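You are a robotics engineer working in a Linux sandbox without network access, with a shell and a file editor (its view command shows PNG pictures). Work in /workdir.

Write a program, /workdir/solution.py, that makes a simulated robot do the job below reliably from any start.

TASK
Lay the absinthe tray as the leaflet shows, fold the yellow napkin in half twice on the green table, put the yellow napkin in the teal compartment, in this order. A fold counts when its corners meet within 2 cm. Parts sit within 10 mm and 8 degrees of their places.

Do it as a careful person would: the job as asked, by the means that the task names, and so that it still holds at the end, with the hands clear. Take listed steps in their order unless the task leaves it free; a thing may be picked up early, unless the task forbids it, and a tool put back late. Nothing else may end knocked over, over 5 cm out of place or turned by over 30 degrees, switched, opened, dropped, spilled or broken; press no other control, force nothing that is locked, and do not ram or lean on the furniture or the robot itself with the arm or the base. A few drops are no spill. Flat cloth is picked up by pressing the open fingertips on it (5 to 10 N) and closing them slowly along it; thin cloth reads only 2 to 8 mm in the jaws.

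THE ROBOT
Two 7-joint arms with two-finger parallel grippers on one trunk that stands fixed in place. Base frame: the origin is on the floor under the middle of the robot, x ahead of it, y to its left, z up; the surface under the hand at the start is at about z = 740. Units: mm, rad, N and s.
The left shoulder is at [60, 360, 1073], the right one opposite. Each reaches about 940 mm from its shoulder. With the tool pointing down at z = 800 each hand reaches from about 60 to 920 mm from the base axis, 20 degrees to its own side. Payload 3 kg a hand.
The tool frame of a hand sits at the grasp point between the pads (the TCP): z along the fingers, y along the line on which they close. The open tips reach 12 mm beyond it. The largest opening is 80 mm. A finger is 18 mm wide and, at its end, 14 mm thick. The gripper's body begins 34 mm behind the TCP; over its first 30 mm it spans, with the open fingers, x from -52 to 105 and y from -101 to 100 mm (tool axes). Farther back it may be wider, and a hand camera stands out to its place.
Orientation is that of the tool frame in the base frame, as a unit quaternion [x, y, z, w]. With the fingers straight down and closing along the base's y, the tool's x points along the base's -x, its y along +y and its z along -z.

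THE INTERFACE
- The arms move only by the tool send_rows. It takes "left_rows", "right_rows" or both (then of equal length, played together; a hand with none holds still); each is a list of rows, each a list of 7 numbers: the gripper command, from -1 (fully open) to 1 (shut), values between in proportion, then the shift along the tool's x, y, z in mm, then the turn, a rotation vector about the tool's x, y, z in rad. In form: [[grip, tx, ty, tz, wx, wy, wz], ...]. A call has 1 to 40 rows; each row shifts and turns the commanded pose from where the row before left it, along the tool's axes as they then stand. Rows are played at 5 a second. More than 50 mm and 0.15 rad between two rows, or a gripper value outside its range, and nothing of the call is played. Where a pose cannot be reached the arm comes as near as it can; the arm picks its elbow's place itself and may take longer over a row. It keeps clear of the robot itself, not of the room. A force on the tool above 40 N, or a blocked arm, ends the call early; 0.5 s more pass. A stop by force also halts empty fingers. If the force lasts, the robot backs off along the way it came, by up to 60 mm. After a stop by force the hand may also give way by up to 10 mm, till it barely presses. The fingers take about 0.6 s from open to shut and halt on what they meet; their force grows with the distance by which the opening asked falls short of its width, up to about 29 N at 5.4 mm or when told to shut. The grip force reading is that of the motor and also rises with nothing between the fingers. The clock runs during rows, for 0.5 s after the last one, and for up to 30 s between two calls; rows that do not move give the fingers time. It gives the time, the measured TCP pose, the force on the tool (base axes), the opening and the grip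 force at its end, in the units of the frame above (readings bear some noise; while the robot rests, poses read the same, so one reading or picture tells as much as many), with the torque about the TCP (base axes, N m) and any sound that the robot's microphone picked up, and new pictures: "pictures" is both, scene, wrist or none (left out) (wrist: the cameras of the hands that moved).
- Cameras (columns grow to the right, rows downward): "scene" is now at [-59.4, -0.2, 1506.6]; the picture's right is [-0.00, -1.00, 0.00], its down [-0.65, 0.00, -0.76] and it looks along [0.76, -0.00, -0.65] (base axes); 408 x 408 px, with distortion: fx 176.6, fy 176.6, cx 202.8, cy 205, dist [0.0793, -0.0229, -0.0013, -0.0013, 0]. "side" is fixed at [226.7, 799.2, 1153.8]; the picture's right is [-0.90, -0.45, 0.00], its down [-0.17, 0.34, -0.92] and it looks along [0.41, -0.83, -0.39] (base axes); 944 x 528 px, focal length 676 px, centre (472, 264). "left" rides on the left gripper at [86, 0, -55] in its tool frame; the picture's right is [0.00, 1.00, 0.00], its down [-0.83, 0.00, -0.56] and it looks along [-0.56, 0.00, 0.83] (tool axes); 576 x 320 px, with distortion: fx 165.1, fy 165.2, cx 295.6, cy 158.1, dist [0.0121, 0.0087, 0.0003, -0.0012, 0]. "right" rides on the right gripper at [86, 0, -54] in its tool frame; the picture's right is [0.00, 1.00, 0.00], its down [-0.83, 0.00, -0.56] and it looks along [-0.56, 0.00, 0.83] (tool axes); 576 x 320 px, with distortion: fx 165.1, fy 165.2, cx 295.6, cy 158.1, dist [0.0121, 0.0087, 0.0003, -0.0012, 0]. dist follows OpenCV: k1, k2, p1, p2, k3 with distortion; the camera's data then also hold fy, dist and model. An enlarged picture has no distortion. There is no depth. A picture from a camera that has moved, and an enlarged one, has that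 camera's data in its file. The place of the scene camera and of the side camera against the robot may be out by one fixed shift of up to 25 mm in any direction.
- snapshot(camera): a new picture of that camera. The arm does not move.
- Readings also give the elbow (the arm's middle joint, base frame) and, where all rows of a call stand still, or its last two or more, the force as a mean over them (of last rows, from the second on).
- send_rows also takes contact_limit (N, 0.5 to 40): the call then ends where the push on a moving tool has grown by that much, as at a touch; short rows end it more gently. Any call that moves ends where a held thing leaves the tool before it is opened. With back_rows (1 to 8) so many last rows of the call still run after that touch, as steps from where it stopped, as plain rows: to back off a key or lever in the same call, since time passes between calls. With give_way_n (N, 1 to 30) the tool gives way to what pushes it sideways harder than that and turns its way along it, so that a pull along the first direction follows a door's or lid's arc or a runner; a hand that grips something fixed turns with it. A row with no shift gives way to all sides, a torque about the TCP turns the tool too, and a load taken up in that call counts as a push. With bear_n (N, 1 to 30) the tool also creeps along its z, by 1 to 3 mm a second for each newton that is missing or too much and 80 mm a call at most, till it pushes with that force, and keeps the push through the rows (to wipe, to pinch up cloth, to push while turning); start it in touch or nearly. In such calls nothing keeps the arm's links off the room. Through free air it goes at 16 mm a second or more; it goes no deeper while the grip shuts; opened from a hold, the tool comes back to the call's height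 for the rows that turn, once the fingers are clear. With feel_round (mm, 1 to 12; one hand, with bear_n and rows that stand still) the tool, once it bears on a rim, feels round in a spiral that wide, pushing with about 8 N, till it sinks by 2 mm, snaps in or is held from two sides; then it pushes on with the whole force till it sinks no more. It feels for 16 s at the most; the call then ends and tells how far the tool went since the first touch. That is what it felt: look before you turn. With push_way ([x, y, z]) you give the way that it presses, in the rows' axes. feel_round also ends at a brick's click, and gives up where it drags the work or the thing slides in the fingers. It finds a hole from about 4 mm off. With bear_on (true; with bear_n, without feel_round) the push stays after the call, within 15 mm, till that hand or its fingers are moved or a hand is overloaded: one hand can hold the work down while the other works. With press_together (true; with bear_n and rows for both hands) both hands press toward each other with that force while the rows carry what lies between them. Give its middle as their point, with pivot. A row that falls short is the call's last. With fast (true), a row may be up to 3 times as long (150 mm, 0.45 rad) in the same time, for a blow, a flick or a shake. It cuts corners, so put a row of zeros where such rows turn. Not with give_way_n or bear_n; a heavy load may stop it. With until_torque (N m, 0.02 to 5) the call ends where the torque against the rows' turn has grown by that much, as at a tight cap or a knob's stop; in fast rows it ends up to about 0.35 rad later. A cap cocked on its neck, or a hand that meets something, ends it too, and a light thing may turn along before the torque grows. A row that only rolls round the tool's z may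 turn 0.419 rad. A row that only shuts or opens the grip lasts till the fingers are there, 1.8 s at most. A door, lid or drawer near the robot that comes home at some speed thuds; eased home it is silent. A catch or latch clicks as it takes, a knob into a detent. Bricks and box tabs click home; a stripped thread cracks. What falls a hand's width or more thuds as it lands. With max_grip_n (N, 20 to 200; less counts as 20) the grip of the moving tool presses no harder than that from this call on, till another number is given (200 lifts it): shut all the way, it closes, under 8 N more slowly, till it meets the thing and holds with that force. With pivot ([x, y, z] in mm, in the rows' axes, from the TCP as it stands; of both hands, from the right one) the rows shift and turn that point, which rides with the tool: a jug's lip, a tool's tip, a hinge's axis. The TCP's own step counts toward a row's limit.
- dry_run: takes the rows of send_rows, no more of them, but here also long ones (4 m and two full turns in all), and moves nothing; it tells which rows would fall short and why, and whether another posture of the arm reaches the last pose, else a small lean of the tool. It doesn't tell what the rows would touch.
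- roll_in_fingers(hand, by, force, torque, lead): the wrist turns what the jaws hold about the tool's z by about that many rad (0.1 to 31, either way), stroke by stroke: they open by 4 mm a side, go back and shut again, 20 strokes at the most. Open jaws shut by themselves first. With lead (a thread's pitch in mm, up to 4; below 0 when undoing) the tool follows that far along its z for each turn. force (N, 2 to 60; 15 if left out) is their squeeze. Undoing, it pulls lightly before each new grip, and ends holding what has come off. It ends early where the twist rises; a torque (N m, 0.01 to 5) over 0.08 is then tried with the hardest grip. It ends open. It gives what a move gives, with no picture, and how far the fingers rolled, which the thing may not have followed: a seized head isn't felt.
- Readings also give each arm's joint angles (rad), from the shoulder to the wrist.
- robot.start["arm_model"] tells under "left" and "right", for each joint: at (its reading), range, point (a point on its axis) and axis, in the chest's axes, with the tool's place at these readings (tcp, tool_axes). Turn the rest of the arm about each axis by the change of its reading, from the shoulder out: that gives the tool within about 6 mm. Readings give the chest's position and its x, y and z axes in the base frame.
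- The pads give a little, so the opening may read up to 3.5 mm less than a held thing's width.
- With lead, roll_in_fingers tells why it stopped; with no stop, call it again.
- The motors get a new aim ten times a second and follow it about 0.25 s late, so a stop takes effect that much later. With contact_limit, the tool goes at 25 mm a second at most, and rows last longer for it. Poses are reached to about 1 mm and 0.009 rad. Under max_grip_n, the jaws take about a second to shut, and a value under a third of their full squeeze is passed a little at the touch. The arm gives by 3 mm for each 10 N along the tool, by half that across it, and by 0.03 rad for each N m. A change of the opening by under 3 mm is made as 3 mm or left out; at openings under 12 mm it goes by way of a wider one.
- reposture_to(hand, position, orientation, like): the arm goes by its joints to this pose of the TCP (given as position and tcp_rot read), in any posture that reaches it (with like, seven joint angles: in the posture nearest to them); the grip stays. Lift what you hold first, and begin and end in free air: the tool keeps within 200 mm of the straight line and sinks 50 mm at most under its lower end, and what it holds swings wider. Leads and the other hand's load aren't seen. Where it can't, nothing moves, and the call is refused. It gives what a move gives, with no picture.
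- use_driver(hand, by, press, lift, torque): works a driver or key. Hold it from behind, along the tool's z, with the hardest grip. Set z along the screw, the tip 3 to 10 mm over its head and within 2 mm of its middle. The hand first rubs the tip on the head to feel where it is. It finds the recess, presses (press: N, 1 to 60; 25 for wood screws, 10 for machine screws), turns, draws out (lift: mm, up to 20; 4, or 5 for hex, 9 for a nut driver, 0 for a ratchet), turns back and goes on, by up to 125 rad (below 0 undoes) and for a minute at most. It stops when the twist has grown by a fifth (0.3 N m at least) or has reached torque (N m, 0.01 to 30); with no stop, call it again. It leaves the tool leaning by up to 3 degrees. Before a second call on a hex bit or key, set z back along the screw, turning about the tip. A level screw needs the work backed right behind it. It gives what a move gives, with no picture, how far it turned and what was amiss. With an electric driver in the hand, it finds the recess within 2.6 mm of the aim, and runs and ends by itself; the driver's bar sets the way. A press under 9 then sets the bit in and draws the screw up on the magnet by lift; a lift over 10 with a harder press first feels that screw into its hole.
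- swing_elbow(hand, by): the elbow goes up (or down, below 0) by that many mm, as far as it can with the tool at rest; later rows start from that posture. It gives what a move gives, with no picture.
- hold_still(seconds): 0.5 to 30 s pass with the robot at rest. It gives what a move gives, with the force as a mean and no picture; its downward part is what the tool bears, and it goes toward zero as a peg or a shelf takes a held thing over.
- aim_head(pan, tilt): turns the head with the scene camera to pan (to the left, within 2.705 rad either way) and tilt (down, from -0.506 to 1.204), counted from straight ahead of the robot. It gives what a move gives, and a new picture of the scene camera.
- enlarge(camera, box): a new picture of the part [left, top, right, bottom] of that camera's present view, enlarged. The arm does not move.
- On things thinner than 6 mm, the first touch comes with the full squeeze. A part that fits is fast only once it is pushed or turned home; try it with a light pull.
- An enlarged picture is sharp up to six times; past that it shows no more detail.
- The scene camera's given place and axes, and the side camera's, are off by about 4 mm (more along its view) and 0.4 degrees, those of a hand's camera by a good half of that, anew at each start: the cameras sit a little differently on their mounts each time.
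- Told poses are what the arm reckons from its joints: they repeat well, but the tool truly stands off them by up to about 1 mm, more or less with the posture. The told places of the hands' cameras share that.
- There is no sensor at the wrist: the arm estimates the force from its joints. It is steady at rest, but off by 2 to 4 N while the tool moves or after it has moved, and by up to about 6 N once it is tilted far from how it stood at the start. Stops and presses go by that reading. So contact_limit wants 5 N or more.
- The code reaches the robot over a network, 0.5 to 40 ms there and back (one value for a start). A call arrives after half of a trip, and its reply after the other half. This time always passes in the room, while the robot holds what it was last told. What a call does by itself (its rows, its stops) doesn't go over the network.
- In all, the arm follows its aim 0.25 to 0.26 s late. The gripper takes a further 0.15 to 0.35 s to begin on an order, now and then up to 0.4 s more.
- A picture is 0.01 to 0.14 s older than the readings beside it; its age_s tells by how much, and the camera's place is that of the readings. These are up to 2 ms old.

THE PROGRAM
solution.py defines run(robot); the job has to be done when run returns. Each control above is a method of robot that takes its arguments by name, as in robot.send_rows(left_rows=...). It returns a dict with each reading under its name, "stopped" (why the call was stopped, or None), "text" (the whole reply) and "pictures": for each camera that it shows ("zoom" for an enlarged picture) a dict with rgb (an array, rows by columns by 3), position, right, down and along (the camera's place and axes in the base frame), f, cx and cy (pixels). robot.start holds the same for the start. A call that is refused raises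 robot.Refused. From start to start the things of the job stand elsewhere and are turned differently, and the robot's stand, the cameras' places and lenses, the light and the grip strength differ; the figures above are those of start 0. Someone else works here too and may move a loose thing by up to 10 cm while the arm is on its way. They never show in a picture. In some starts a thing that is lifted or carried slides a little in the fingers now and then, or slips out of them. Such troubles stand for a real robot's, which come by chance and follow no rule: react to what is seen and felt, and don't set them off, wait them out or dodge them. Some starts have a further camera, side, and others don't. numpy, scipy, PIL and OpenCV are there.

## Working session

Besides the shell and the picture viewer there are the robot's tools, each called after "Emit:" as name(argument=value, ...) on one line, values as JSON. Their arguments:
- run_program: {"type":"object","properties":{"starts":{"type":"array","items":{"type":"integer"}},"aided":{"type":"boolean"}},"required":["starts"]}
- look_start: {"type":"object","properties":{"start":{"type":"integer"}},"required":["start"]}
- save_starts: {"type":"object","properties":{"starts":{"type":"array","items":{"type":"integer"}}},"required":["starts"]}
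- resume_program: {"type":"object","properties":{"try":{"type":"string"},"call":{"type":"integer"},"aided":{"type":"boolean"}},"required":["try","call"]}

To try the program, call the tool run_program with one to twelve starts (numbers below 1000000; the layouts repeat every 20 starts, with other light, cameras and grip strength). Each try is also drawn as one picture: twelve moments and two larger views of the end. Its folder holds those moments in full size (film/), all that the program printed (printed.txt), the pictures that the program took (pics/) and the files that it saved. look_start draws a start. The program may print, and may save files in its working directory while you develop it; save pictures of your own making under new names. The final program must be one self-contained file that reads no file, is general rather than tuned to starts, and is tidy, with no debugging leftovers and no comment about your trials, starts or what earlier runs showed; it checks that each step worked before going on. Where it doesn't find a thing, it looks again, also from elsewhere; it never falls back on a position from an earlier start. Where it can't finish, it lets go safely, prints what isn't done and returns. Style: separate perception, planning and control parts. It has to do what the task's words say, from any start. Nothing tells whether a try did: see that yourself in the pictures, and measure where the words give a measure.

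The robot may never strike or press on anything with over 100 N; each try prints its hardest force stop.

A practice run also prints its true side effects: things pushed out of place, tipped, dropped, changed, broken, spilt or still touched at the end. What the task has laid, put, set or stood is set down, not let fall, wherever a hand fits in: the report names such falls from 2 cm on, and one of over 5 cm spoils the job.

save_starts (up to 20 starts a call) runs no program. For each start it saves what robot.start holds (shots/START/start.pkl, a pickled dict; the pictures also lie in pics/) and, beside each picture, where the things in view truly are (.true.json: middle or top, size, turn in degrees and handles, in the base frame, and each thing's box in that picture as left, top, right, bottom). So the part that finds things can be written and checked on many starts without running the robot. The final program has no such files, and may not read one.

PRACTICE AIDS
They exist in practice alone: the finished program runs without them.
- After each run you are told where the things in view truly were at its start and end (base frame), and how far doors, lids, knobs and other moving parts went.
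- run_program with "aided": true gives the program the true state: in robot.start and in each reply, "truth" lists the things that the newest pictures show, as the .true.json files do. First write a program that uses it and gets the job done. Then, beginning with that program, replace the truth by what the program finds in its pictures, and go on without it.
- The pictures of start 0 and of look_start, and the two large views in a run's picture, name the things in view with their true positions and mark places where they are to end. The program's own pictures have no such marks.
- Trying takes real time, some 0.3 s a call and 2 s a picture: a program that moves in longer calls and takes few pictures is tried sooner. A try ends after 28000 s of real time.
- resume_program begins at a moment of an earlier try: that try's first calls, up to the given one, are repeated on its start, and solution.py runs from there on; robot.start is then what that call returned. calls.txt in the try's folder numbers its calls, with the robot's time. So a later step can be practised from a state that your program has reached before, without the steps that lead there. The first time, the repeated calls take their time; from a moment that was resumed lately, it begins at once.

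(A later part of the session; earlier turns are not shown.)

View /tmp/m.png

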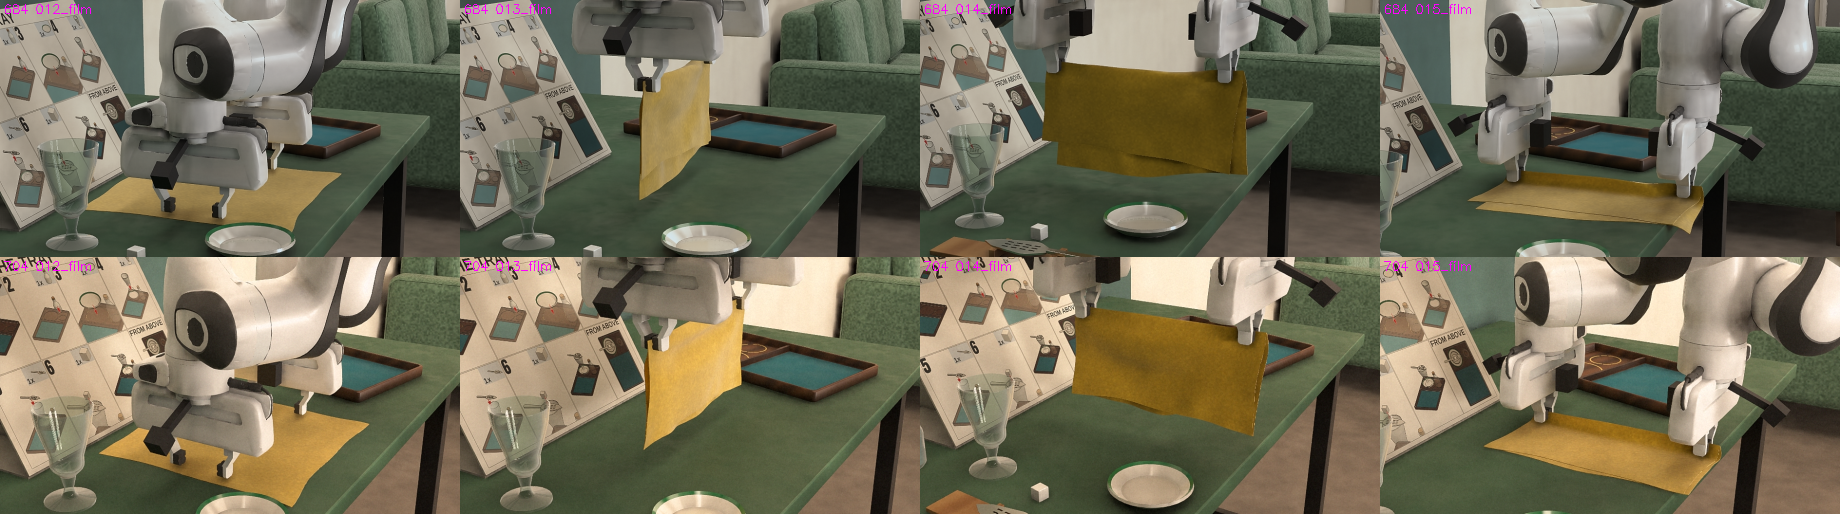

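```bash
cd /workdir; wc -l src/*; cat src/6_cloth*
```

```text
   61 src/0_head.py
   98 src/1_geometry.py
  466 src/2_perception.py
  370 src/3_planning.py
  175 src/3b_cloth_planning.py
  110 src/4_control.py
  230 src/5_task.py
  224 src/6_cloth.py
 1734 total

class NapkinFolder:
    """Folds the napkin twice and takes it to the tray."""

    def __init__(self, worker):
        self.worker, self.arms, self.eyes = worker, worker.arms, worker.eyes
        self.scene, self.planner = worker.scene, ClothPlanner(worker.planner)
        self.loose_way = 45 * DEG  # in which the corners of the folded napkin point

    def look_at_napkin(self, hand, yaw, height):
        self.worker.look_from_above(hand, self.eyes.napkin.mean(axis=0), yaw, height)

    def holds(self, way):
        """The frame midway between the hands, and their poses in it."""
        poses = {hand: self.arms.pose(hand) for hand in HANDS}
        frame = np.array([*(poses['left'] + poses['right'])[:3] / 2, way])
        return frame, {hand: seen_from(frame, pose) for hand, pose in poses.items()}

    def postures(self):
        return {hand: (self.arms.pose(hand), self.arms.angles(hand)) for hand in HANDS}

    def carry(self, frames, holds, **options):
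        self.arms.move(pair_paths(frames, holds), slack=12, **options)

    def let_go(self, opening):
        self.arms.jaws(HANDS, opening, jaw_step=15, rest=0 if opening < 40 else 2)
        self.arms.nudge({hand: UP * 60 for hand in HANDS})
        self.arms.nudge({hand: UP * 120 for hand in HANDS})

    def check_pinches(self, least):
        """Lets the cloth down again unless each hand has enough of it."""
        if any(self.arms.opening(hand) < thickness for hand, thickness in least.items()):
            self.arms.nudge({hand: UP * (TABLE + 18 - self.arms.pose(hand)[2]) for hand in HANDS},
                            step=10)
            self.let_go(30)
            return False
        return True

    def slide_flat(self, corners, slide):
        """Draws the flat napkin sideways under the open fingertips."""
        arms, hand = self.arms, 'left' if slide > 0 else 'right'
        frame, holds = self.planner.side_pinches(corners)
        pose = wound(hand, placed(frame, holds[hand]))
        self.worker.park(OTHER[hand])
        self.worker.travel(hand, shifted(pose, UP * 50), 80)
        arms.move({hand: [shifted(pose, UP * 6)]}, step=25, rest=2)
        arms.press(hand, 5, TABLE + 13.5)
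        arms.nudge({hand: slide * heading(frame[3] + math.pi / 2)}, step=8, bear_n=5)
        arms.nudge({hand: UP * 80}, step=20)
        self.eyes.napkin = corners + [0, slide, 0]

    def fold_first(self):
        arms = self.arms
        self.look_at_napkin('left', 0, 380)
        self.eyes.lying('left', 0)
        corners = self.eyes.napkin
        self.eyes.measure_edge('left', corners[:, 1].mean())
        slide = self.planner.room_making(corners)
        if slide:
            self.slide_flat(corners, slide)
            return False
        frame, holds = self.planner.side_pinches(corners)
        for hand, path in pair_paths([shifted(frame, UP * 190)], holds).items():
            self.worker.travel(hand, path[0], 60)
        frame, holds = self.planner.side_pinches(self.eyes.napkin_sides())
        laying = self.planner.first_laying(holds, self.postures())
        self.carry([shifted(frame, UP * 50), shifted(frame, UP * 4)], holds, step=30)
        arms.wait(HANDS, 6, bear_n=7)
        arms.jaws(HANDS, 0, jaw_step=4, rest=0, bear_n=7)
        arms.wait(HANDS, 3)
        frame, holds = self.holds(frame[3])
        arms.nudge({hand: UP * 30 for hand in HANDS}, step=15)
        if not self.check_pinches({'left': 0.5, 'right': 0.5}):
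            return False
        hanging = shifted(frame, UP * 172)
        self.carry([hanging], holds, step=15)
        self.carry([(hanging + laying[0]) / 2, laying[0]], holds, step=20, turn=0.08, rest=3)
        self.carry(laying[1:], holds, step=48)
        self.let_go(30)
        self.eyes.napkin = placed(laying[-1], lattice((-130, 20), (-150, 150), (-18,)))
        return True

    def clamp(self, tips, thinnest):
        """Takes what overhangs the table's edge, each hand at its tip; False if it is missed."""
        arms = self.arms
        for lean in np.array(LEANS) * DEG:
            clamps = {hand: self.planner.edge_clamp(hand, tip, lean) for hand, tip in tips.items()}
            if all(arms.can_follow(hand, shifted(approach + closing, (-5, 0, 0)))
                   for hand, (approach, closing) in clamps.items()):
                break
        else:
            raise Trouble('the napkin cannot be reached at the edge of the table')
        approach, closing = ({hand: clamp[part] for hand, clamp in clamps.items()} for part in (0, 1))
        arms.move(approach, step=25)
        arms.play(closing, step=4, jaw_step=6)
        arms.play({hand: path[-1:] for hand, path in closing.items()}, step=4, jaw_step=6, rest=4)
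        if all(arms.opening(hand) > thinnest for hand in tips):
            return True
        arms.play({hand: closing[hand][::-1] + approach[hand][::-1] for hand in tips},
                  step=10, jaw_step=10)
        return False

    def fold_second(self):
        arms, eyes, planner = self.arms, self.eyes, self.planner
        self.look_at_napkin('left', 0, 330)
        eyes.lying('left', 1)
        tips = {}
        for (hand, side), corner in zip(SIDE.items(), eyes.napkin):
            lookout = pose_at(corner + (60, 16 * side, 170), -side * math.pi / 2)
            self.worker.travel(hand, lookout, 80)
            tips[hand] = eyes.corner(hand, corner, side * 135 * DEG) - (0, side * TUNE['inset'], 0)
        eyes.measure_edge('left', tips['left'][1] + 60)
        flap = self.scene['table'][0] - tips['left'][0] + 7
        if not self.clamp(tips, 1.0):
            return False
        spacing = distance(*tips.values()) + 2 * TUNE['stretch']
        near_left, near_right, far_right, far_left = eyes.napkin
        end = np.array([*far_left[:2], TABLE, bearing(far_left + far_right - near_left - near_right)])
        inset = -seen_from(end, tips['left'])[1] - TUNE['stretch']
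        arms.nudge({hand: UP * 15 for hand in HANDS})
        arms.move(planner.folding(end, inset, spacing, planner.RAISING[:1]), step=14, slack=10)
        end = planner.drawing(end)[1]
        arms.move(planner.folding(end, inset, spacing, planner.RAISING), step=14, rest=1, slack=10)
        end = placed(eyes.strip_end(end), (TUNE['aim'] - flap, 0, 0, 0))
        arms.move(planner.folding(end, TUNE['gap'], spacing, planner.LOWERING), step=10, rest=1, slack=10)
        self.let_go(72)
        eyes.napkin = placed(end, lattice((flap, flap - 150), (0, -150), (3,)))
        return True

    def come_astride(self, loose, closed):
        """Sets the left hand's fingers down behind the closed corner."""
        pose = self.planner.astride(loose, closed, -8)
        self.worker.travel('left', shifted(pose, UP * 50), 44)
        self.arms.move({'left': [shifted(pose, UP * 8)]}, step=25)
        self.arms.move({'left': [pose]}, step=4)

    def leave_corner(self):
        away = placed(self.arms.pose('left')[:4], (15, 0, 0, 0, 0, 0))
        self.arms.move({'left': [away, shifted(away, UP * 100)]}, step=20)

    def turn_round(self, loose, closed):
        path = self.planner.turning(loose, closed)
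        self.come_astride(loose, closed)
        self.arms.move({'left': path[:1]}, step=4)
        self.arms.move({'left': path[1:]}, step=16, slack=10)
        self.leave_corner()
        self.eyes.napkin, self.loose_way = path[-1][None, :3] - (90, 0, 10), math.pi

    def push_to_edge(self, loose, closed):
        """Slides the folded napkin, by its closed corner, till the loose corners overhang."""
        aim = self.scene['table'][0] - 36
        if loose[0] < aim + 6:
            return loose
        self.come_astride(loose, closed)
        offset = loose - self.eyes.loose_tips(loose)[0]
        pose, back = self.planner.astride(loose, closed, 13), unit(closed - loose)
        for most in (400, 25, 10):
            missing = min(most, (loose[0] - aim) / back[0])
            if missing < 3:
                break
            pose, loose = shifted(pose, -missing * back), loose - missing * back
            self.arms.move({'left': [pose]}, step=8)
            seen = self.eyes.loose_tips(loose)[0] + offset
            if distance(seen, loose) < 40:
                loose = seen
        self.leave_corner()
        self.eyes.napkin = np.array([loose, pose[:3]])
        return loose

    def take_corners(self, loose):
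        """Takes all four loose corners at the table's edge; returns the path to lay them, if so."""
        lookout = pose_at((self.scene['table'][0] + 25, loose[1], TABLE + 150), math.pi / 2)
        self.worker.park('left')
        self.worker.travel('right', lookout, 80)
        self.eyes.measure_edge('right', loose[1] - 40)
        loose, closed = self.eyes.folded_napkin('right', math.pi)
        path = self.planner.tray_laying(bearing(closed - loose))
        tip = self.eyes.corner('right', np.array([*loose[:2], TABLE + 1]), math.pi)
        taken = tip[0] < self.scene['table'][0] - 25 and self.clamp({'right': tip}, 2.5)
        return path if taken else None

    def lay_in_tray(self, path):
        arms = self.arms
        arms.move({'right': path[1:]}, step=15, slack=10)
        arms.play({'right': [np.append(path[-1], 76)]}, rest=4)
        arms.play({'right': [shifted(path[-1], UP * 60)]}, step=10)

    def stow(self):
        arms = self.arms
        self.look_at_napkin('left', 0, 300)
        loose, closed = self.eyes.folded_napkin('left', self.loose_way)
        if abs(bearing(closed - loose)) > 20 * DEG:
            self.turn_round(loose, closed)
            return False
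        path = self.take_corners(self.push_to_edge(loose, closed))
        if not path:
            return False
        arms.move({'right': self.planner.peeling(arms.pose('right'), 250)}, step=15, rest=2, slack=15)
        self.worker.travel('right', path[0], load=self.planner.HANGING, step=25)
        arms.wait(['right'], 3)
        if not arms.holds('right'):
            raise Trouble('the napkin has slipped from the fingers')
        self.lay_in_tray(path)
        self.worker.look_from_above('right', placed(self.scene['tray'], COMPARTMENT), 0, 320)
        if not self.eyes.napkin_in_tray('right'):
            raise Unfinished('the napkin is not seen lying within the compartment')
        return True


def run(robot):
    worker = Worker(robot)
    layer, folder = TrayLayer(worker), NapkinFolder(worker)
    steps = [('laying the tray', layer.lay_next, 40),
             ('the first fold', folder.fold_first, 6),
             ('the second fold', folder.fold_second, 4),
             ('putting the napkin in the teal compartment', folder.stow, 6)]
    try:
        worker.survey()
        while steps:
            worker.persist(*steps[0][1:])
            steps.pop(0)
    except (Unfinished, robot.Refused) as reason:
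        print(f"Not done: {', '.join(step[0] for step in steps)} ({reason})")
    worker.let_go_safely()
```

```bash
cd /workdir; cat src/3b_cloth_planning*; cat dev/z7.py; cat dev/z.py
```

```text
FIRST_BIAS = {'left': 6, 'right': 4}
LEANS = [27, 22, 19, 16]
TUNE = dict(overhang=25, inset=9, aim=3, gap=6, stretch=1.5)


def pair_paths(frames, holds):
    """Both hands ride as one body: the paths of poses in its frame along a list of frames."""
    paths = {}
    for hand, hold in holds.items():
        path = np.array([placed(frame, hold) for frame in frames])
        path[:, 3] += wound(hand, path[0])[3] - path[0, 3]
        paths[hand] = list(path)
    return paths


class ClothPlanner:
    """Where the hands go for each fold, and for taking the folded napkin to the tray.

    For the first fold the crease is pinched at both ends and lifted till both halves hang. They
    are laid down so that one end of the strip overhangs the table's front edge. There both
    layers can be taken by their faces and folded over. The napkin is then turned and pushed
    till its four corners overhang, and is carried by them, so that they cannot part.
    """

    FIRST_WAY = -90 * DEG
    FIRST_LAYING = [(-180, 0, 172, 0), (-180, 0, 150, 0), (-120, 0, 97, 0), (0, 0, 6, 0)]
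    RAISING = [(-240, 75, 0), (-160, 92, 0), (-90, 75, -6)]  # fingertips' x, z and lean
    LOWERING = [(-20, 40, -10), (0, 8, -11)]
    PIVOT = (-156, -42)  # about which it turns, in the frame of its closed corner
    TRAY_LAYING = [(-185, 0, 230), (-185, 0, 190), (-140, 0, 150), (-50, 0, 60), (0, 0, 8)]
    HANGING = np.array([(x * width, y, z) for z, width in ((60, 70), (100, 108), (150, 60), (205, 0))
                        for x in (-1, 0, 1) for y in (-20, 20)], float)

    def __init__(self, planner):
        self.planner, self.scene = planner, planner.scene

    def hand_cost(self, paths, opening):
        cost = 0
        for hand, path in paths.items():
            path = np.array([path[0], *path])
            path = divided(path, step_counts(path, 30, 1))
            cost += (strain(hand, path) + self.planner.crowding(hand, path, opening, ('table',))).max()
        return cost

    def cloth_cost(self, points, skip=('table',)):
        return sum(8 * (max(0, 35 - gap.min()) / 35) ** 2 for gap in self.planner.gaps(points, skip))

    @staticmethod
    def side_pinches(corners):
        """The frame of the first crease, and the hands on its ends."""
        near_left, near_right, far_right, far_left = corners
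        way = bearing(far_left - near_left + far_right - near_right)
        frame = np.array([*corners.mean(axis=0)[:2], TABLE + 13, way])
        holds = {}
        for hand, middle in zip(HANDS, ((near_left + far_left) / 2, (near_right + far_right) / 2)):
            x, y, _ = seen_from(frame, middle)
            holds[hand] = pose_at((x - FIRST_BIAS[hand], y - 20 * SIDE[hand], 0), -SIDE[hand] * math.pi / 2)
        return frame, holds

    def room_making(self, corners):
        """How far to the left the flat napkin has to slide for both hands to fit over its sides."""
        frame, holds = self.side_pinches(corners)
        slides = np.arange(-150, 151, 30)
        costs = [self.hand_cost(pair_paths([placed(frame, (0, slide, 0, 0))], holds), 60)
                 + self.cloth_cost(corners + [0, slide, 2]) * (slide != 0)
                 + 2 * (slide != 0) + abs(slide) / 100 for slide in slides]
        if min(costs) >= IMPOSSIBLE:
            raise Unfinished('there is no room to take the napkin')
        return slides[np.argmin(costs)]

    def first_laying(self, holds, postures):
        """The frames along which the first fold is laid, where all that follows has most room."""
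        front, options = self.scene['table'][0], []
        for y in range(-200, 141, 20):
            end = np.array([front + NAPKIN_SIDE / 2 + 1 - TUNE['overhang'], y, TABLE + 13, self.FIRST_WAY])
            cloth = placed(end, lattice(range(-200, 26, 25), range(-155, 156, 31), (-8,)))
            options.append((self.cloth_cost(cloth) + self.later_cost(y + 57) + abs(y + 70) / 100, end))
        bound, best = IMPOSSIBLE, None
        for cost, end in sorted(options, key=lambda option: option[0]):
            if cost < bound:
                frames = placed(end, self.FIRST_LAYING)
                paths = pair_paths(frames, holds)
                cost += self.hand_cost(paths, 30) + sum(
                    self.planner.linkages[hand].rehearsal(angles, [pose, *paths[hand]])
                    for hand, (pose, angles) in postures.items())
                if cost < bound:
                    bound, best = cost, frames
        if best is None:
            raise Unfinished('there is no room to fold the napkin')
        return best

    def later_cost(self, y):
        """The cost of folding a strip that lies at this y once more, and of turning it."""
        end = np.array([self.scene['table'][0] + 278, y + 72, TABLE, 0])
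        return (self.hand_cost(self.folding(end, 6, 128, [(-300, 60, 5)]), 80)
                + self.drawing(end)[0])

    def drawing(self, end):
        """The cost, and the frame to which the strip's far end is best drawn before the fold."""
        options = []
        for pull in range(0, 121, 30):
            drawn = placed(end, (-pull, 0, 0, 0))
            folding = self.folding(drawn, 6, 128, self.RAISING + self.LOWERING)
            turning = self.turning(drawn[:3], placed(drawn, (-150, -150, 0)))
            napkin = turning[-1][:3] + ring(106, -8, 12) - (91, 0, 0)
            options.append((self.hand_cost(folding, 70) + self.hand_cost({'left': turning[::3]}, 44)
                            + self.cloth_cost(napkin) + pull / 40, drawn))
        return min(options, key=lambda option: option[0])

    @staticmethod
    def folding(end, inset, spacing, waypoints):
        """Both hands' paths with the near end of the strip, given in the frame of its far end."""
        return {hand: list(wound(hand, placed(end, [
            pinch_pose((x, -inset - spacing * (hand == 'right'), z), 12,
                       -side * math.pi / 2, 0, -side * lean * DEG) for x, z, lean in waypoints])))
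                for hand, side in SIDE.items()}

    @staticmethod
    def astride(loose, closed, depth):
        """The pose in which the fingers stand on either side of the closed corner."""
        back = unit(closed - loose)
        return wound('left', pose_at((*(closed - depth * back)[:2], TABLE + 13.5), bearing(back)))

    def turning(self, loose, closed):
        """The arc on which they push it round till the loose corners point to the robot."""
        angle = bearing(closed - loose)
        pivot = np.append(placed((*closed, angle), (self.PIVOT[0], self.PIVOT[1] * -np.sign(angle), 0)), 0)
        hold = seen_from(pivot, self.astride(loose, closed, 15))
        return [placed(spun(pivot, turn), hold) for turn in np.linspace(0, -angle, 31)]

    def edge_clamp(self, hand, tip, lean):
        """Paths that bring one finger under the corners that overhang the table, and shut on them."""
        front, side, wide = self.scene['table'][0], SIDE[hand], 80
        overhang, deep = front - tip[0], min(28, wide * math.sin(lean) - 9)
        out = max(8, overhang + 2 - deep * math.tan(lean))

        def lower_tip(before, z, opening):
            pose = pinch_pose((front - before, tip[1], TABLE + z), 12,
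                              -side * math.pi / 2, 0, -side * lean)
            return np.append(shifted(pose, side * tool_axes(pose)[:, 1] * max(opening, 4) / 2), opening)

        under = lower_tip(max(out, overhang + 10), -deep, wide)
        above = shifted(under, (30, 0, 160))
        above[5] /= 2
        closing = [lower_tip(out, -deep, wide), lower_tip(max(6, out - 8), -0.35 * deep, wide),
                   lower_tip(8, 1, wide - 10), lower_tip(6, 6, 16), lower_tip(6, 6, 0)]
        return [above, shifted(under, UP * 50), under], closing

    @staticmethod
    def peeling(clamp, height):
        """From the clamp up and over the table, till the napkin hangs."""
        return [shifted([*clamp[:5], clamp[5] * lean], by) for by, lean in (
            ((3, 0, 30), 1), ((40, 0, 110), 0.55), ((110, 0, 200), 0.15), ((150, 0, height), 0))]

    def tray_laying(self, skew):
        """The right hand's path along the best diagonal of the compartment."""
        tray, linkage, options = self.scene['tray'], self.planner.linkages['right'], []
        for way in tray[3] + spins(4) + math.pi / 4:
            end = np.array([*placed(tray, COMPARTMENT) + 52 * heading(way) + UP * 14, way])
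            path = np.array([within_reach('right', placed(end, (*point, -math.pi / 2 - skew, 0, 0)))
                             for point in self.TRAY_LAYING])
            path[:, 3] = np.unwrap(path[:, 3])
            cloth = self.planner.hand_points('right', path[:2] * [1, 1, 1, 1, 0, 0], self.HANGING)
            lying = placed(end, lattice((-52,), (-106, 106), (20, 60)))
            cost = (self.hand_cost({'right': [*path, shifted(path[-1], UP * 60)]}, 50)
                    + 3 * self.cloth_cost(np.vstack([*cloth[:, 1:], lying]), ('table', 'tray'))
                    + linkage.rehearsal(linkage.natural(path[0]), path)
                    + 5 * np.abs(path[:, 4:]).max())
            options.append((cost, list(path)))
        cost, path = min(options, key=lambda option: option[0])
        if cost >= IMPOSSIBLE:
            raise Trouble('no way to lay the napkin in the compartment')
        return path

def tell(tag, path):
    p = path[-1]; snap(tag, [*p[:2], 765], 150, ('side',) if 'side' in DEV.w.arms.robot.start['pictures'] else ('scene',))
    way = bearing(path[-1] - path[0]); C = DEV.truth['napkin']
    log('NAP', tag, 'S %.1f' % max(np.linalg.norm(a - b) for a in C for b in C), seen_from([*p[:2], 746, way], C)[[0, 3, 2, 1]].round().astype(int))
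def lay(self, path):
    arms, v = self.arms, DEV.v; way = heading(bearing(path[-1] - path[0])); path = [p.copy() for p in path]
    lean, up, forward, opening = [(0, 14, -4, 76), (22, 16, 0, 50), (15, 12, 0, 60)][v]
    for p, k in zip(path[2:], (0.3, 0.7, 1)): p[5] += k * lean * DEG
    path[-1] = shifted(path[-1], way * forward + UP * up)
    arms.move({'right': path[1:]}, step=15, slack=10); tell('a', path)
    arms.play({'right': [np.append(path[-1], opening)]}, rest=4); tell('b', path)
    arms.play({'right': [shifted(path[-1], way * 15 + UP * 15), shifted(path[-1], way * 20 + UP * 60)]}, step=10); tell('c', path)
def filmed(self, frames, holds, **options):
    frames = np.array(frames)
    for f in frames:
        self.arms.move(pair_paths([f], holds), slack=12, **options); snap('film', [*f[:2], 820], 380, ('side',))
def _tips(s, r, p):
    log('NAP push hand', DEV.w.arms.pose('left')[:2], 'true tip', DEV.truth['napkin'][:, 0].min(), 'seen', r[0, :2], 'expected', p[:2])
def setup():
    skip_tray(); DEV.v = variant('z7') % 3; log('VARIANT', DEV.v); NapkinFolder.lay_in_tray = lay
    FIRST_BIAS.update(left=9, right=5.5); hook(Eyes, 'loose_tips', after=_tips)
    def after(s, r, frames, *a, **k): snap('film', [*frames[-1][:2], 820], 380, ('side',))
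    hook(NapkinFolder, 'carry', after=after)

# ---- cloth-only harness with real perception
def skip_tray(stow=True):
    TrayLayer.lay_next = lambda self: True; DEV.skip = ['cube']
    if not stow:
        def stow_(self):
            self.look_at_napkin('left', 0, 300); self.eyes.folded_napkin('left', self.loose_way); return True
        NapkinFolder.stow = stow_
```

```bash
cd /workdir; cat src/0_head.py src/1_geometry.py src/4_control.py src/5_task.py
```

```text
"""Lay the absinthe tray, fold the napkin twice and put it in the teal compartment.

Units are mm and rad. A pose is [x, y, z, yaw, pitch, roll] of a tool in the base frame, with
all angles zero for fingers down and the camera toward the robot. A frame is [x, y, z, yaw] of
an upright thing, taken at the middle of its foot.
"""
import itertools
import math
from collections import namedtuple

import cv2
import numpy as np
from scipy import ndimage, optimize
from scipy.spatial.transform import Rotation

# ======================================================================== the things

HANDS = ('left', 'right')
SIDE = {'left': 1, 'right': -1}
OTHER = {'left': 'right', 'right': 'left'}
UP = np.array([0.0, 0.0, 1.0])
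DEG = math.pi / 180

TABLE = 740.0
NAPKIN_SIDE = 300.0
FOLDED = ('open', 'folded once', 'folded twice')
PARTS = ('carafe', 'saucer', 'glass', 'spoon', 'cube')  # in the leaflet's order
HEIGHT = {'carafe': 108, 'saucer': 18, 'glass': 127, 'spoon': 4, 'cube': 16, 'rest': 18}
SYMMETRY = {'carafe': 24, 'saucer': 24, 'glass': 24, 'spoon': 1, 'cube': 4}

# In the tray's frame y points to the end with the rings; in the spoon's, x points to its tip.
SMALL_RING = (61.4, 103.8, 6.0)
LARGE_RING = (-39.5, 103.8, 6.0)
COMPARTMENT = (0.0, -66.0, 6.0)
BLADE_MIDDLE = 25.3
PLACES = {'carafe': SMALL_RING, 'saucer': LARGE_RING, 'glass': (*LARGE_RING[:2], 11),
          'spoon': (LARGE_RING[0] - BLADE_MIDDLE, LARGE_RING[1], 138), 'cube': (*LARGE_RING[:2], 140)}
SUPPORT = {'carafe': 'tray', 'saucer': 'tray', 'glass': 'saucer', 'spoon': 'glass', 'cube': 'spoon'}

# Upright prisms that enclose each thing: x, y, half length, half width, rounding, top.
SOLIDS = {
    'table': [(350, 0, 350, 2000, 0, 0)],
    'carafe': [(0, 0, 0, 0, 27, 80), (0, 0, 0, 0, 17, 108)],
    'saucer': [(0, 0, 0, 0, 55, 18)],
    'glass': [(0, 0, 0, 0, 37, 127)],
    'spoon': [(-42, 0, 33, 5, 1, 4), (33, 0, 27, 4, 16, 4)],
    'cube': [(0, 0, 8, 8, 0, 16)],
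    'rest': [(0, 0, 120, 25, 0, 18)],
    'tray': [(0, 0, 107, 172, 0, 6), (104.5, 0, 3, 172, 0, 22), (-104.5, 0, 3, 172, 0, 22),
             (0, 169.5, 107, 3, 0, 22), (0, -169.5, 107, 3, 0, 22), (0, 38, 107, 4, 0, 22)],
    'leaflet': [(100 + s / 2, 0, 100 - s / 2, 212, 0, 1.75 * (s + 25)) for s in range(0, 150, 25)],
}


class Trouble(Exception):
    """A step went wrong in a way that another look and another try may mend."""


class Unfinished(Exception):
    """A step could not be done."""


# ======================================================================== geometry

def unit(vector):
    return np.asarray(vector, float) / np.linalg.norm(vector)


def heading(angle):
    return np.array([math.cos(angle), math.sin(angle), 0.0])


def bearing(vector):
    return math.atan2(vector[1], vector[0])


def wrap(angle, period=2 * math.pi):
    return (angle + period / 2) % period - period / 2


def distance(a, b):
    """Distance as seen from above."""
    return math.hypot(a[0] - b[0], a[1] - b[1])


def pose_at(point, yaw=0.0, pitch=0.0, roll=0.0):
    return np.array([*point[:3], yaw, pitch, roll], float)


def shifted(pose, by):
    moved = np.array(pose, float)
    moved[..., :3] += by
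    return moved


def placed(frame, local):
    """Points, frames or poses given in a thing's frame, in the base frame."""
    local = np.asarray(local, float)
    cos, sin = math.cos(frame[3]), math.sin(frame[3])
    world = local.copy()
    world[..., 0] = cos * local[..., 0] - sin * local[..., 1]
    world[..., 1] = sin * local[..., 0] + cos * local[..., 1]
    world[..., :4] += np.asarray(frame)[:min(4, local.shape[-1])]
    return world


def seen_from(frame, world):
    """The inverse of placed."""
    local = np.array(world, float)
    local[..., :3] -= frame[:3]
    return placed((0, 0, 0, -frame[3]), local)


def tool_axes(poses):
    """Rotation matrices of poses. Pitch leans the hand to its camera, roll to its +y side."""
    angles = np.asarray(poses)[..., 3:6]
    turns = Rotation.from_euler('ZYX', angles.reshape(-1, 3) * [1, -1, 1] + [0, math.pi, 0])
    return turns.as_matrix().reshape(angles.shape[:-1] + (3, 3))


def shoulder(hand):
    return np.array([60.0, 360.0 * SIDE[hand], 1073.0])


def wrist_twist(hand, poses):
    """How far the last joint stands from the middle of its range."""
    arm = poses[..., :3] - shoulder(hand)
    return poses[..., 3] - np.arctan2(arm[..., 1], arm[..., 0]) + SIDE[hand] * math.pi / 4


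def wound(hand, poses):
    """The same poses, with whole turns added so that the yaw lies in the wrist's range."""
    poses = np.array(poses, float)
    twist = wrist_twist(hand, poses)
    poses[..., 3] += wrap(twist) - twist
    return poses


def divided(poses, counts):
    """The points of a broken line after its first, with each leg cut into so many steps."""
    return np.concatenate([np.linspace(a, b, n + 1)[1:]
                           for a, b, n in zip(poses, poses[1:], counts)])


def step_counts(poses, step, turn):
    legs = np.diff(poses, axis=0)
    need = np.maximum(np.linalg.norm(legs[:, :3], axis=1) / step,
                      np.abs(legs[:, 3:6]).sum(axis=1) / turn)
    return np.maximum(1, np.ceil(need)).astype(int)


def ring(radius, z, count):
    angles = np.linspace(0, 2 * math.pi, count, endpoint=False)
    return np.stack([radius * np.cos(angles), radius * np.sin(angles), np.full(count, z)], axis=1)


def lattice(*ranges):
    return np.array(list(itertools.product(*ranges)), float)


# ======================================================================== control

class Arms:
    """Turns paths into rows. A path is a list of poses, each with or without a jaw opening."""

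    def __init__(self, robot):
        self.robot = robot
        self.reading = robot.start
        self.asked = {hand: self.opening(hand) for hand in HANDS}
        self.linkages = {hand: Linkage(hand, robot.start) for hand in HANDS}

    def pose(self, hand):
        turn = Rotation.from_quat(self.reading[hand + '_tcp_rot']) * Rotation.from_euler('y', math.pi)
        angles = turn.as_euler('ZYX') * [1, -1, -1]
        return wound(hand, [*self.reading[hand + '_position'], *angles])

    def opening(self, hand):
        return self.reading[hand + '_opening']

    def holds(self, hand):
        return self.asked[hand] < 1 and self.opening(hand) > 0.5

    def angles(self, hand):
        return np.array(self.reading[hand + '_joint angles'])

    def play(self, paths, step=45, turn=0.14, jaw_step=80, rest=0, **options):
        """Plays the paths of one or both hands in step; returns why they were stopped, or None."""
        lines = {}
        for hand, path in paths.items():
            line = [np.append(self.pose(hand), self.asked[hand])]
            for pose in path:
                line.append(np.append(pose, line[-1][6])[:7])
            lines[hand] = np.array(line)
        counts = np.max([np.maximum(step_counts(line, step, turn),
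                                    np.ceil(np.abs(np.diff(line[:, 6])) / jaw_step).astype(int))
                         for line in lines.values()], axis=0)
        rows = {hand: self.rows(np.vstack([line[0], divided(line, counts), *[line[-1]] * rest]))
                for hand, line in lines.items()}
        for first in range(0, counts.sum() + rest, 40):
            chunk = {hand + '_rows': rows[hand][first:first + 40] for hand in rows}
            self.reading = self.robot.send_rows(**chunk, **options)
            for hand in rows:
                self.asked[hand] = 40 * (1 - chunk[hand + '_rows'][-1][0])
            if self.reading['stopped']:
                return self.reading['stopped']
        return None

    @staticmethod
    def rows(line):
        axes = tool_axes(line)
        shifts = np.einsum('kji,kj->ki', axes[:-1], np.diff(line[:, :3], axis=0))
        turns = Rotation.from_matrix(np.einsum('kji,kjl->kil', axes[:-1], axes[1:])).as_rotvec()
        return np.column_stack([np.clip(1 - line[1:, 6] / 40, -1, 1), shifts, turns]).tolist()

    def move(self, paths, slack=5, **options):
        """As play, for moves that have to arrive."""
        stopped = self.play(paths, **options)
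        if stopped:
            self.wait(paths, 5)  # fingers that have lost their hold shut meanwhile
            raise Trouble(stopped)
        for hand, path in paths.items():
            if np.linalg.norm(self.pose(hand)[:3] - path[-1][:3]) > slack:
                raise Trouble(f'the {hand} hand fell short')

    def nudge(self, shifts, **options):
        return self.play({hand: [shifted(self.pose(hand), by)] for hand, by in shifts.items()},
                         **options)

    def jaws(self, hands, opening, jaw_step=80, rest=2, **options):
        """Opens or shuts the fingers in place; a first touch may end a call, so it is repeated."""
        for _ in range(3):
            if not self.play({hand: [np.append(self.pose(hand), opening)] for hand in hands},
                             jaw_step=jaw_step, rest=rest, **options):
                break

    def wait(self, hands, rows, **options):
        self.nudge({hand: np.zeros(3) for hand in hands}, rest=rows - 1, **options)

    def press(self, hand, force, touch):
        """Presses down with a force, which the arm's give of about 2 N per mm tells best."""
        start = self.pose(hand)[2]
        depth = start - touch + 0.8
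        self.nudge({hand: -UP * depth}, step=3, rest=2)
        given = depth - (start - self.pose(hand)[2])
        self.nudge({hand: -UP * (force / 2 - given)}, rest=2)

    def reposture(self, hand, pose, like):
        try:
            self.reading = self.robot.reposture_to(
                hand=hand, position=pose[:3].tolist(), like=like.tolist(),
                orientation=Rotation.from_matrix(tool_axes(pose)).as_quat().tolist())
        except self.robot.Refused:
            return False
        return True

    def unwind(self, hand, stride=0.3):
        """Long moves wind an arm toward the ends of its joints; this takes the twist out."""
        pose, reached, linkage = self.pose(hand), self.angles(hand), self.linkages[hand]
        for posture in linkage.unwinding(reached, *linkage.forward(reached)[:2]):
            if np.abs(posture - reached).max() > stride:
                reached = posture
                if not self.reposture(hand, pose, posture):
                    break

    def can_follow(self, hand, path):
        line = np.array([np.append(self.pose(hand), 80), *path])
        reply = self.robot.dry_run(**{hand + '_rows': self.rows(line)})
        return 'fall short' not in reply['text']



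# ======================================================================== the job

def parking(hand):
    return pose_at((380, 540 * SIDE[hand], 1050))


class Worker:
    """What all steps share: the arms, the eyes and what is known of the scene."""

    def __init__(self, robot):
        self.arms = Arms(robot)
        self.eyes = Eyes(robot, self.arms)
        self.scene, self.laid = self.eyes.scene, []
        self.planner = Planner(self.scene, self.arms.linkages)

    def travel(self, hand, pose, opening=None, load=(), skip=(), **options):
        """Takes a hand to a pose by a clear route; the jaws change only once it is there."""
        self.arms.unwind(hand)
        start = self.arms.pose(hand)
        path = list(self.planner.route(hand, start, wound(hand, pose), self.arms.angles(hand),
                                       self.arms.opening(hand), load, skip))
        if opening is not None:
            path.append(np.append(path[-1], opening))
        self.arms.move({hand: path}, slack=12, turn=0.145, rest=1, **options)
        self.arms.unwind(hand)

    def rise(self, hand, height):
        """Lifts a hand straight out from among the things."""
        pose = self.arms.pose(hand)
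        if pose[2] < height - 10:
            top = within_reach(hand, shifted(pose, UP * (height - pose[2])))
            self.arms.play({hand: [shifted(pose, UP * min(30, height - pose[2])), top]}, step=25)

    def park(self, hand):
        """Takes an empty hand aside, by its joints if the arm cannot follow the route."""
        pose = parking(hand)
        if np.linalg.norm(self.arms.pose(hand)[:3] - pose[:3]) > 20:
            try:
                self.travel(hand, pose)
            except Trouble:
                self.rise(hand, 1100)
                self.arms.reposture(hand, pose, self.arms.linkages[hand].natural(pose))

    def look_from_above(self, hand, point, yaw, height):
        self.park(OTHER[hand])
        self.travel(hand, self.planner.viewpoint(hand, point, yaw, height), 80)

    def survey(self, offsets=(0, -30, 30)):
        """Looks over the table from above all things on it, and from elsewhere if one is missed."""
        arms = self.arms
        arms.play({hand: [np.append(shifted(arms.pose(hand), UP * (1060 - arms.pose(hand)[2])), 80)]
                   for hand in HANDS})
        for offset in offsets:
            for x in (400, 560, 720):
                arms.play({hand: [pose_at((x + offset, y + offset, 1060), 0, -19 * DEG)]
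                           for hand, y in zip(HANDS, (270, -290))}, rest=1)
                self.eyes.glance(near=x == 400)
            missed = self.eyes.take_stock(self.laid)
            if not missed:
                return
        raise Unfinished('not found: ' + ', '.join(missed))

    def persist(self, step, tries):
        """Repeats a step until it reports that it is done, looking anew after each trouble."""
        for attempt in range(tries):
            try:
                if step():
                    return
            except Trouble as trouble:
                print(f'Looking again: {trouble}')
                self.let_go_safely()
                for hand in HANDS:
                    self.park(hand)
                self.survey(np.roll((-30, 30, 0), attempt))
        raise Unfinished(f'given up after {tries} tries')

    def let_go_safely(self):
        """Lowers what the fingers still hold until it rests, opens them and lifts the hands."""
        arms = self.arms
        holding = [hand for hand in HANDS if arms.holds(hand)]
        if holding:
            arms.play({hand: [shifted(arms.pose(hand), UP * (TABLE + 22 - arms.pose(hand)[2]))]
                       for hand in holding}, step=5, contact_limit=5)
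        for hand in holding:
            arms.jaws([hand], min(80, arms.opening(hand) + 24), jaw_step=6)
        for hand in HANDS:
            self.rise(hand, 940)


class TrayLayer:
    """Puts the parts on the tray."""

    def __init__(self, worker):
        self.worker, self.arms, self.eyes = worker, worker.arms, worker.eyes
        self.scene, self.planner, self.laid = worker.scene, worker.planner, worker.laid
        self.measured_tray, self.missed = None, set()

    def measure_tray(self):
        """Takes a close look at the rings, unless the tray is still where that last showed it."""
        if self.laid[1:] or np.array_equal(self.scene['tray'], self.measured_tray):
            return
        rings = placed(self.scene['tray'], (-15, *LARGE_RING[1:]))
        self.worker.look_from_above('right', rings, 0, 230)
        view = self.eyes.look('right', rings, 300)
        if not self.eyes.confirm('tray', [view], self.scene['tray'], 10, 0.05, lenient=True):
            raise Trouble('the tray is not where it was')
        self.measured_tray = self.scene['tray']

    def lay_next(self):
        """One transfer of the next part toward its place; True once all parts are laid."""
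        name = PARTS[len(self.laid)]
        self.measure_tray()
        move = self.planner.next_transfer(name, self.eyes.napkin)
        self.worker.park(OTHER[move.hand])
        if not self.approach(move):
            return False
        if self.planner.misfit(name) > 1:
            self.pick(move)
            self.put(move)
            if move.spot is not None:
                return False
        if self.inspect(move):
            self.laid.append(name)
        return len(self.laid) == len(PARTS)

    def grasp_pose(self, move):
        return wound(move.hand, placed(self.scene[move.name], move.grasp))

    def approach(self, move):
        """Comes down over the part, looking on the way; False if it has to be planned anew."""
        name, hand, grip = move.name, move.hand, GRIPS[move.name]
        over_top = HEIGHT[name] + 14 - move.grasp[2]
        planned = self.scene[name]
        for height in (110, 25, 25, 25):
            before = self.scene[name]
            hover = shifted(self.grasp_pose(move), UP * (over_top + height))
            if height > 50:
                self.worker.travel(hand, within_reach(hand, hover), grip.opening)
            else:
                self.arms.move({hand: [hover]}, step=30, rest=1)
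            view = self.eyes.look_at(hand, name, 200 if height > 50 else 150)
            reach = 12 if before[2] > TABLE + 100 else 35
            if not self.eyes.confirm(name, [view], before, reach, lenient=name in self.missed):
                self.missed.add(name)
                raise Trouble(f'the {name} is not where it was')
            now = self.scene[name]
            if distance(planned, now) > 12 or abs(wrap(now[3] - planned[3])) > 10 * DEG:
                break
            if height < 50 and distance(before, now) < 3.5:
                return True
        return False

    def pick(self, move):
        name, hand, arms = move.name, move.hand, self.arms
        grasp = self.grasp_pose(move)
        arms.move({hand: [shifted(grasp, UP * (HEIGHT[name] + 22 - move.grasp[2]))]}, step=10)
        arms.play({hand: [grasp]}, step=5, contact_limit=6)
        if arms.pose(hand)[2] > grasp[2] + 4:
            arms.play({hand: [grasp]}, step=3, contact_limit=6)
        if arms.pose(hand)[2] > grasp[2] + 4:
            raise Trouble(f'the fingers met something over the {name}')
        arms.jaws([hand], 0, jaw_step=6)
        self.check_hold(move)

    def check_hold(self, move):
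        grip = GRIPS[move.name]
        if not grip.narrowest <= self.arms.opening(move.hand) <= grip.widest:
            raise Trouble(f'the {move.name} is not in the fingers')

    def put(self, move):
        """Carries the part to where it is to go, or back if that cannot be done."""
        name, hand, taken = move.name, move.hand, self.arms.pose(move.hand)
        try:
            self.arms.move({hand: [shifted(taken, UP * (70 if name == 'saucer' else 30))]}, step=10)
            self.bring_over(move, self.planner.release_pose(move, move.release))
            if move.spot is None and self.eyes.has_moved(hand, SUPPORT[name]):
                if SUPPORT[name] in self.laid:
                    self.laid.pop()
                raise Trouble(f'the {SUPPORT[name]} has moved')
            held = self.planner.slid(move, self.arms.opening(hand))
            release = self.planner.release_pose(move, held)
            self.arms.move({hand: [shifted(release, UP * 22)]}, step=10)
            self.check_hold(move)
        except Trouble:
            if self.arms.holds(hand):
                back = wound(hand, placed(spun(self.scene[name], move.grasp[3] - move.release[3]),
                                          move.release))
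                self.bring_over(move, back)
                self.set_down(move, back)
            raise
        self.set_down(move, release)
        self.scene[name] = spun(self.planner.goal(name) if move.spot is None else move.spot,
                                move.spin)

    def bring_over(self, move, pose):
        self.check_hold(move)
        self.worker.travel(move.hand, shifted(pose, UP * 35), skip=(move.name,), step=30,
                           load=load_points(move.name, move.release))
        self.check_hold(move)

    def set_down(self, move, pose):
        """Lowers the part until it rests, lets it go and leaves it."""
        name, hand, arms = move.name, move.hand, self.arms
        arms.play({hand: [pose]}, step=3, contact_limit=5)
        if arms.pose(hand)[2] > pose[2] + 2:
            arms.play({hand: [pose]}, step=2, contact_limit=5)
        arms.jaws([hand], GRIPS[name].release, jaw_step=4)
        away = shifted(pose, -tool_axes(pose)[:, 2] * 22 if name == 'saucer' else UP * 22)
        arms.play({hand: [away]}, step=5)
        hover = shifted(away, UP * (HEIGHT[name] + 60 - move.release[2]))
        arms.play({hand: [np.append(within_reach(hand, hover), max(60, GRIPS[name].release))]},
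                  step=25, rest=1)

    def inspect(self, move):
        """Whether the part is in its place, looking from further sides where that is in doubt."""
        name, hand, eyes = move.name, move.hand, self.eyes
        expected, yaw, views = self.scene[name], self.arms.pose(hand)[3], []
        for turn in (0, 60, -60):
            if views:
                top = expected[:3] + UP * HEIGHT[name]
                self.worker.look_from_above(hand, top, yaw + turn * DEG, 190)
            views.append(eyes.look_at(hand, name, 130 if name == 'cube' else 200))
            found = eyes.confirm(name, views, expected, 4 if name == 'cube' and not turn else 14)
            if found and self.planner.misfit(name) < 1:
                return True
        if not found:
            raise Trouble(f'the {name} is not where it was put')
        return False
```

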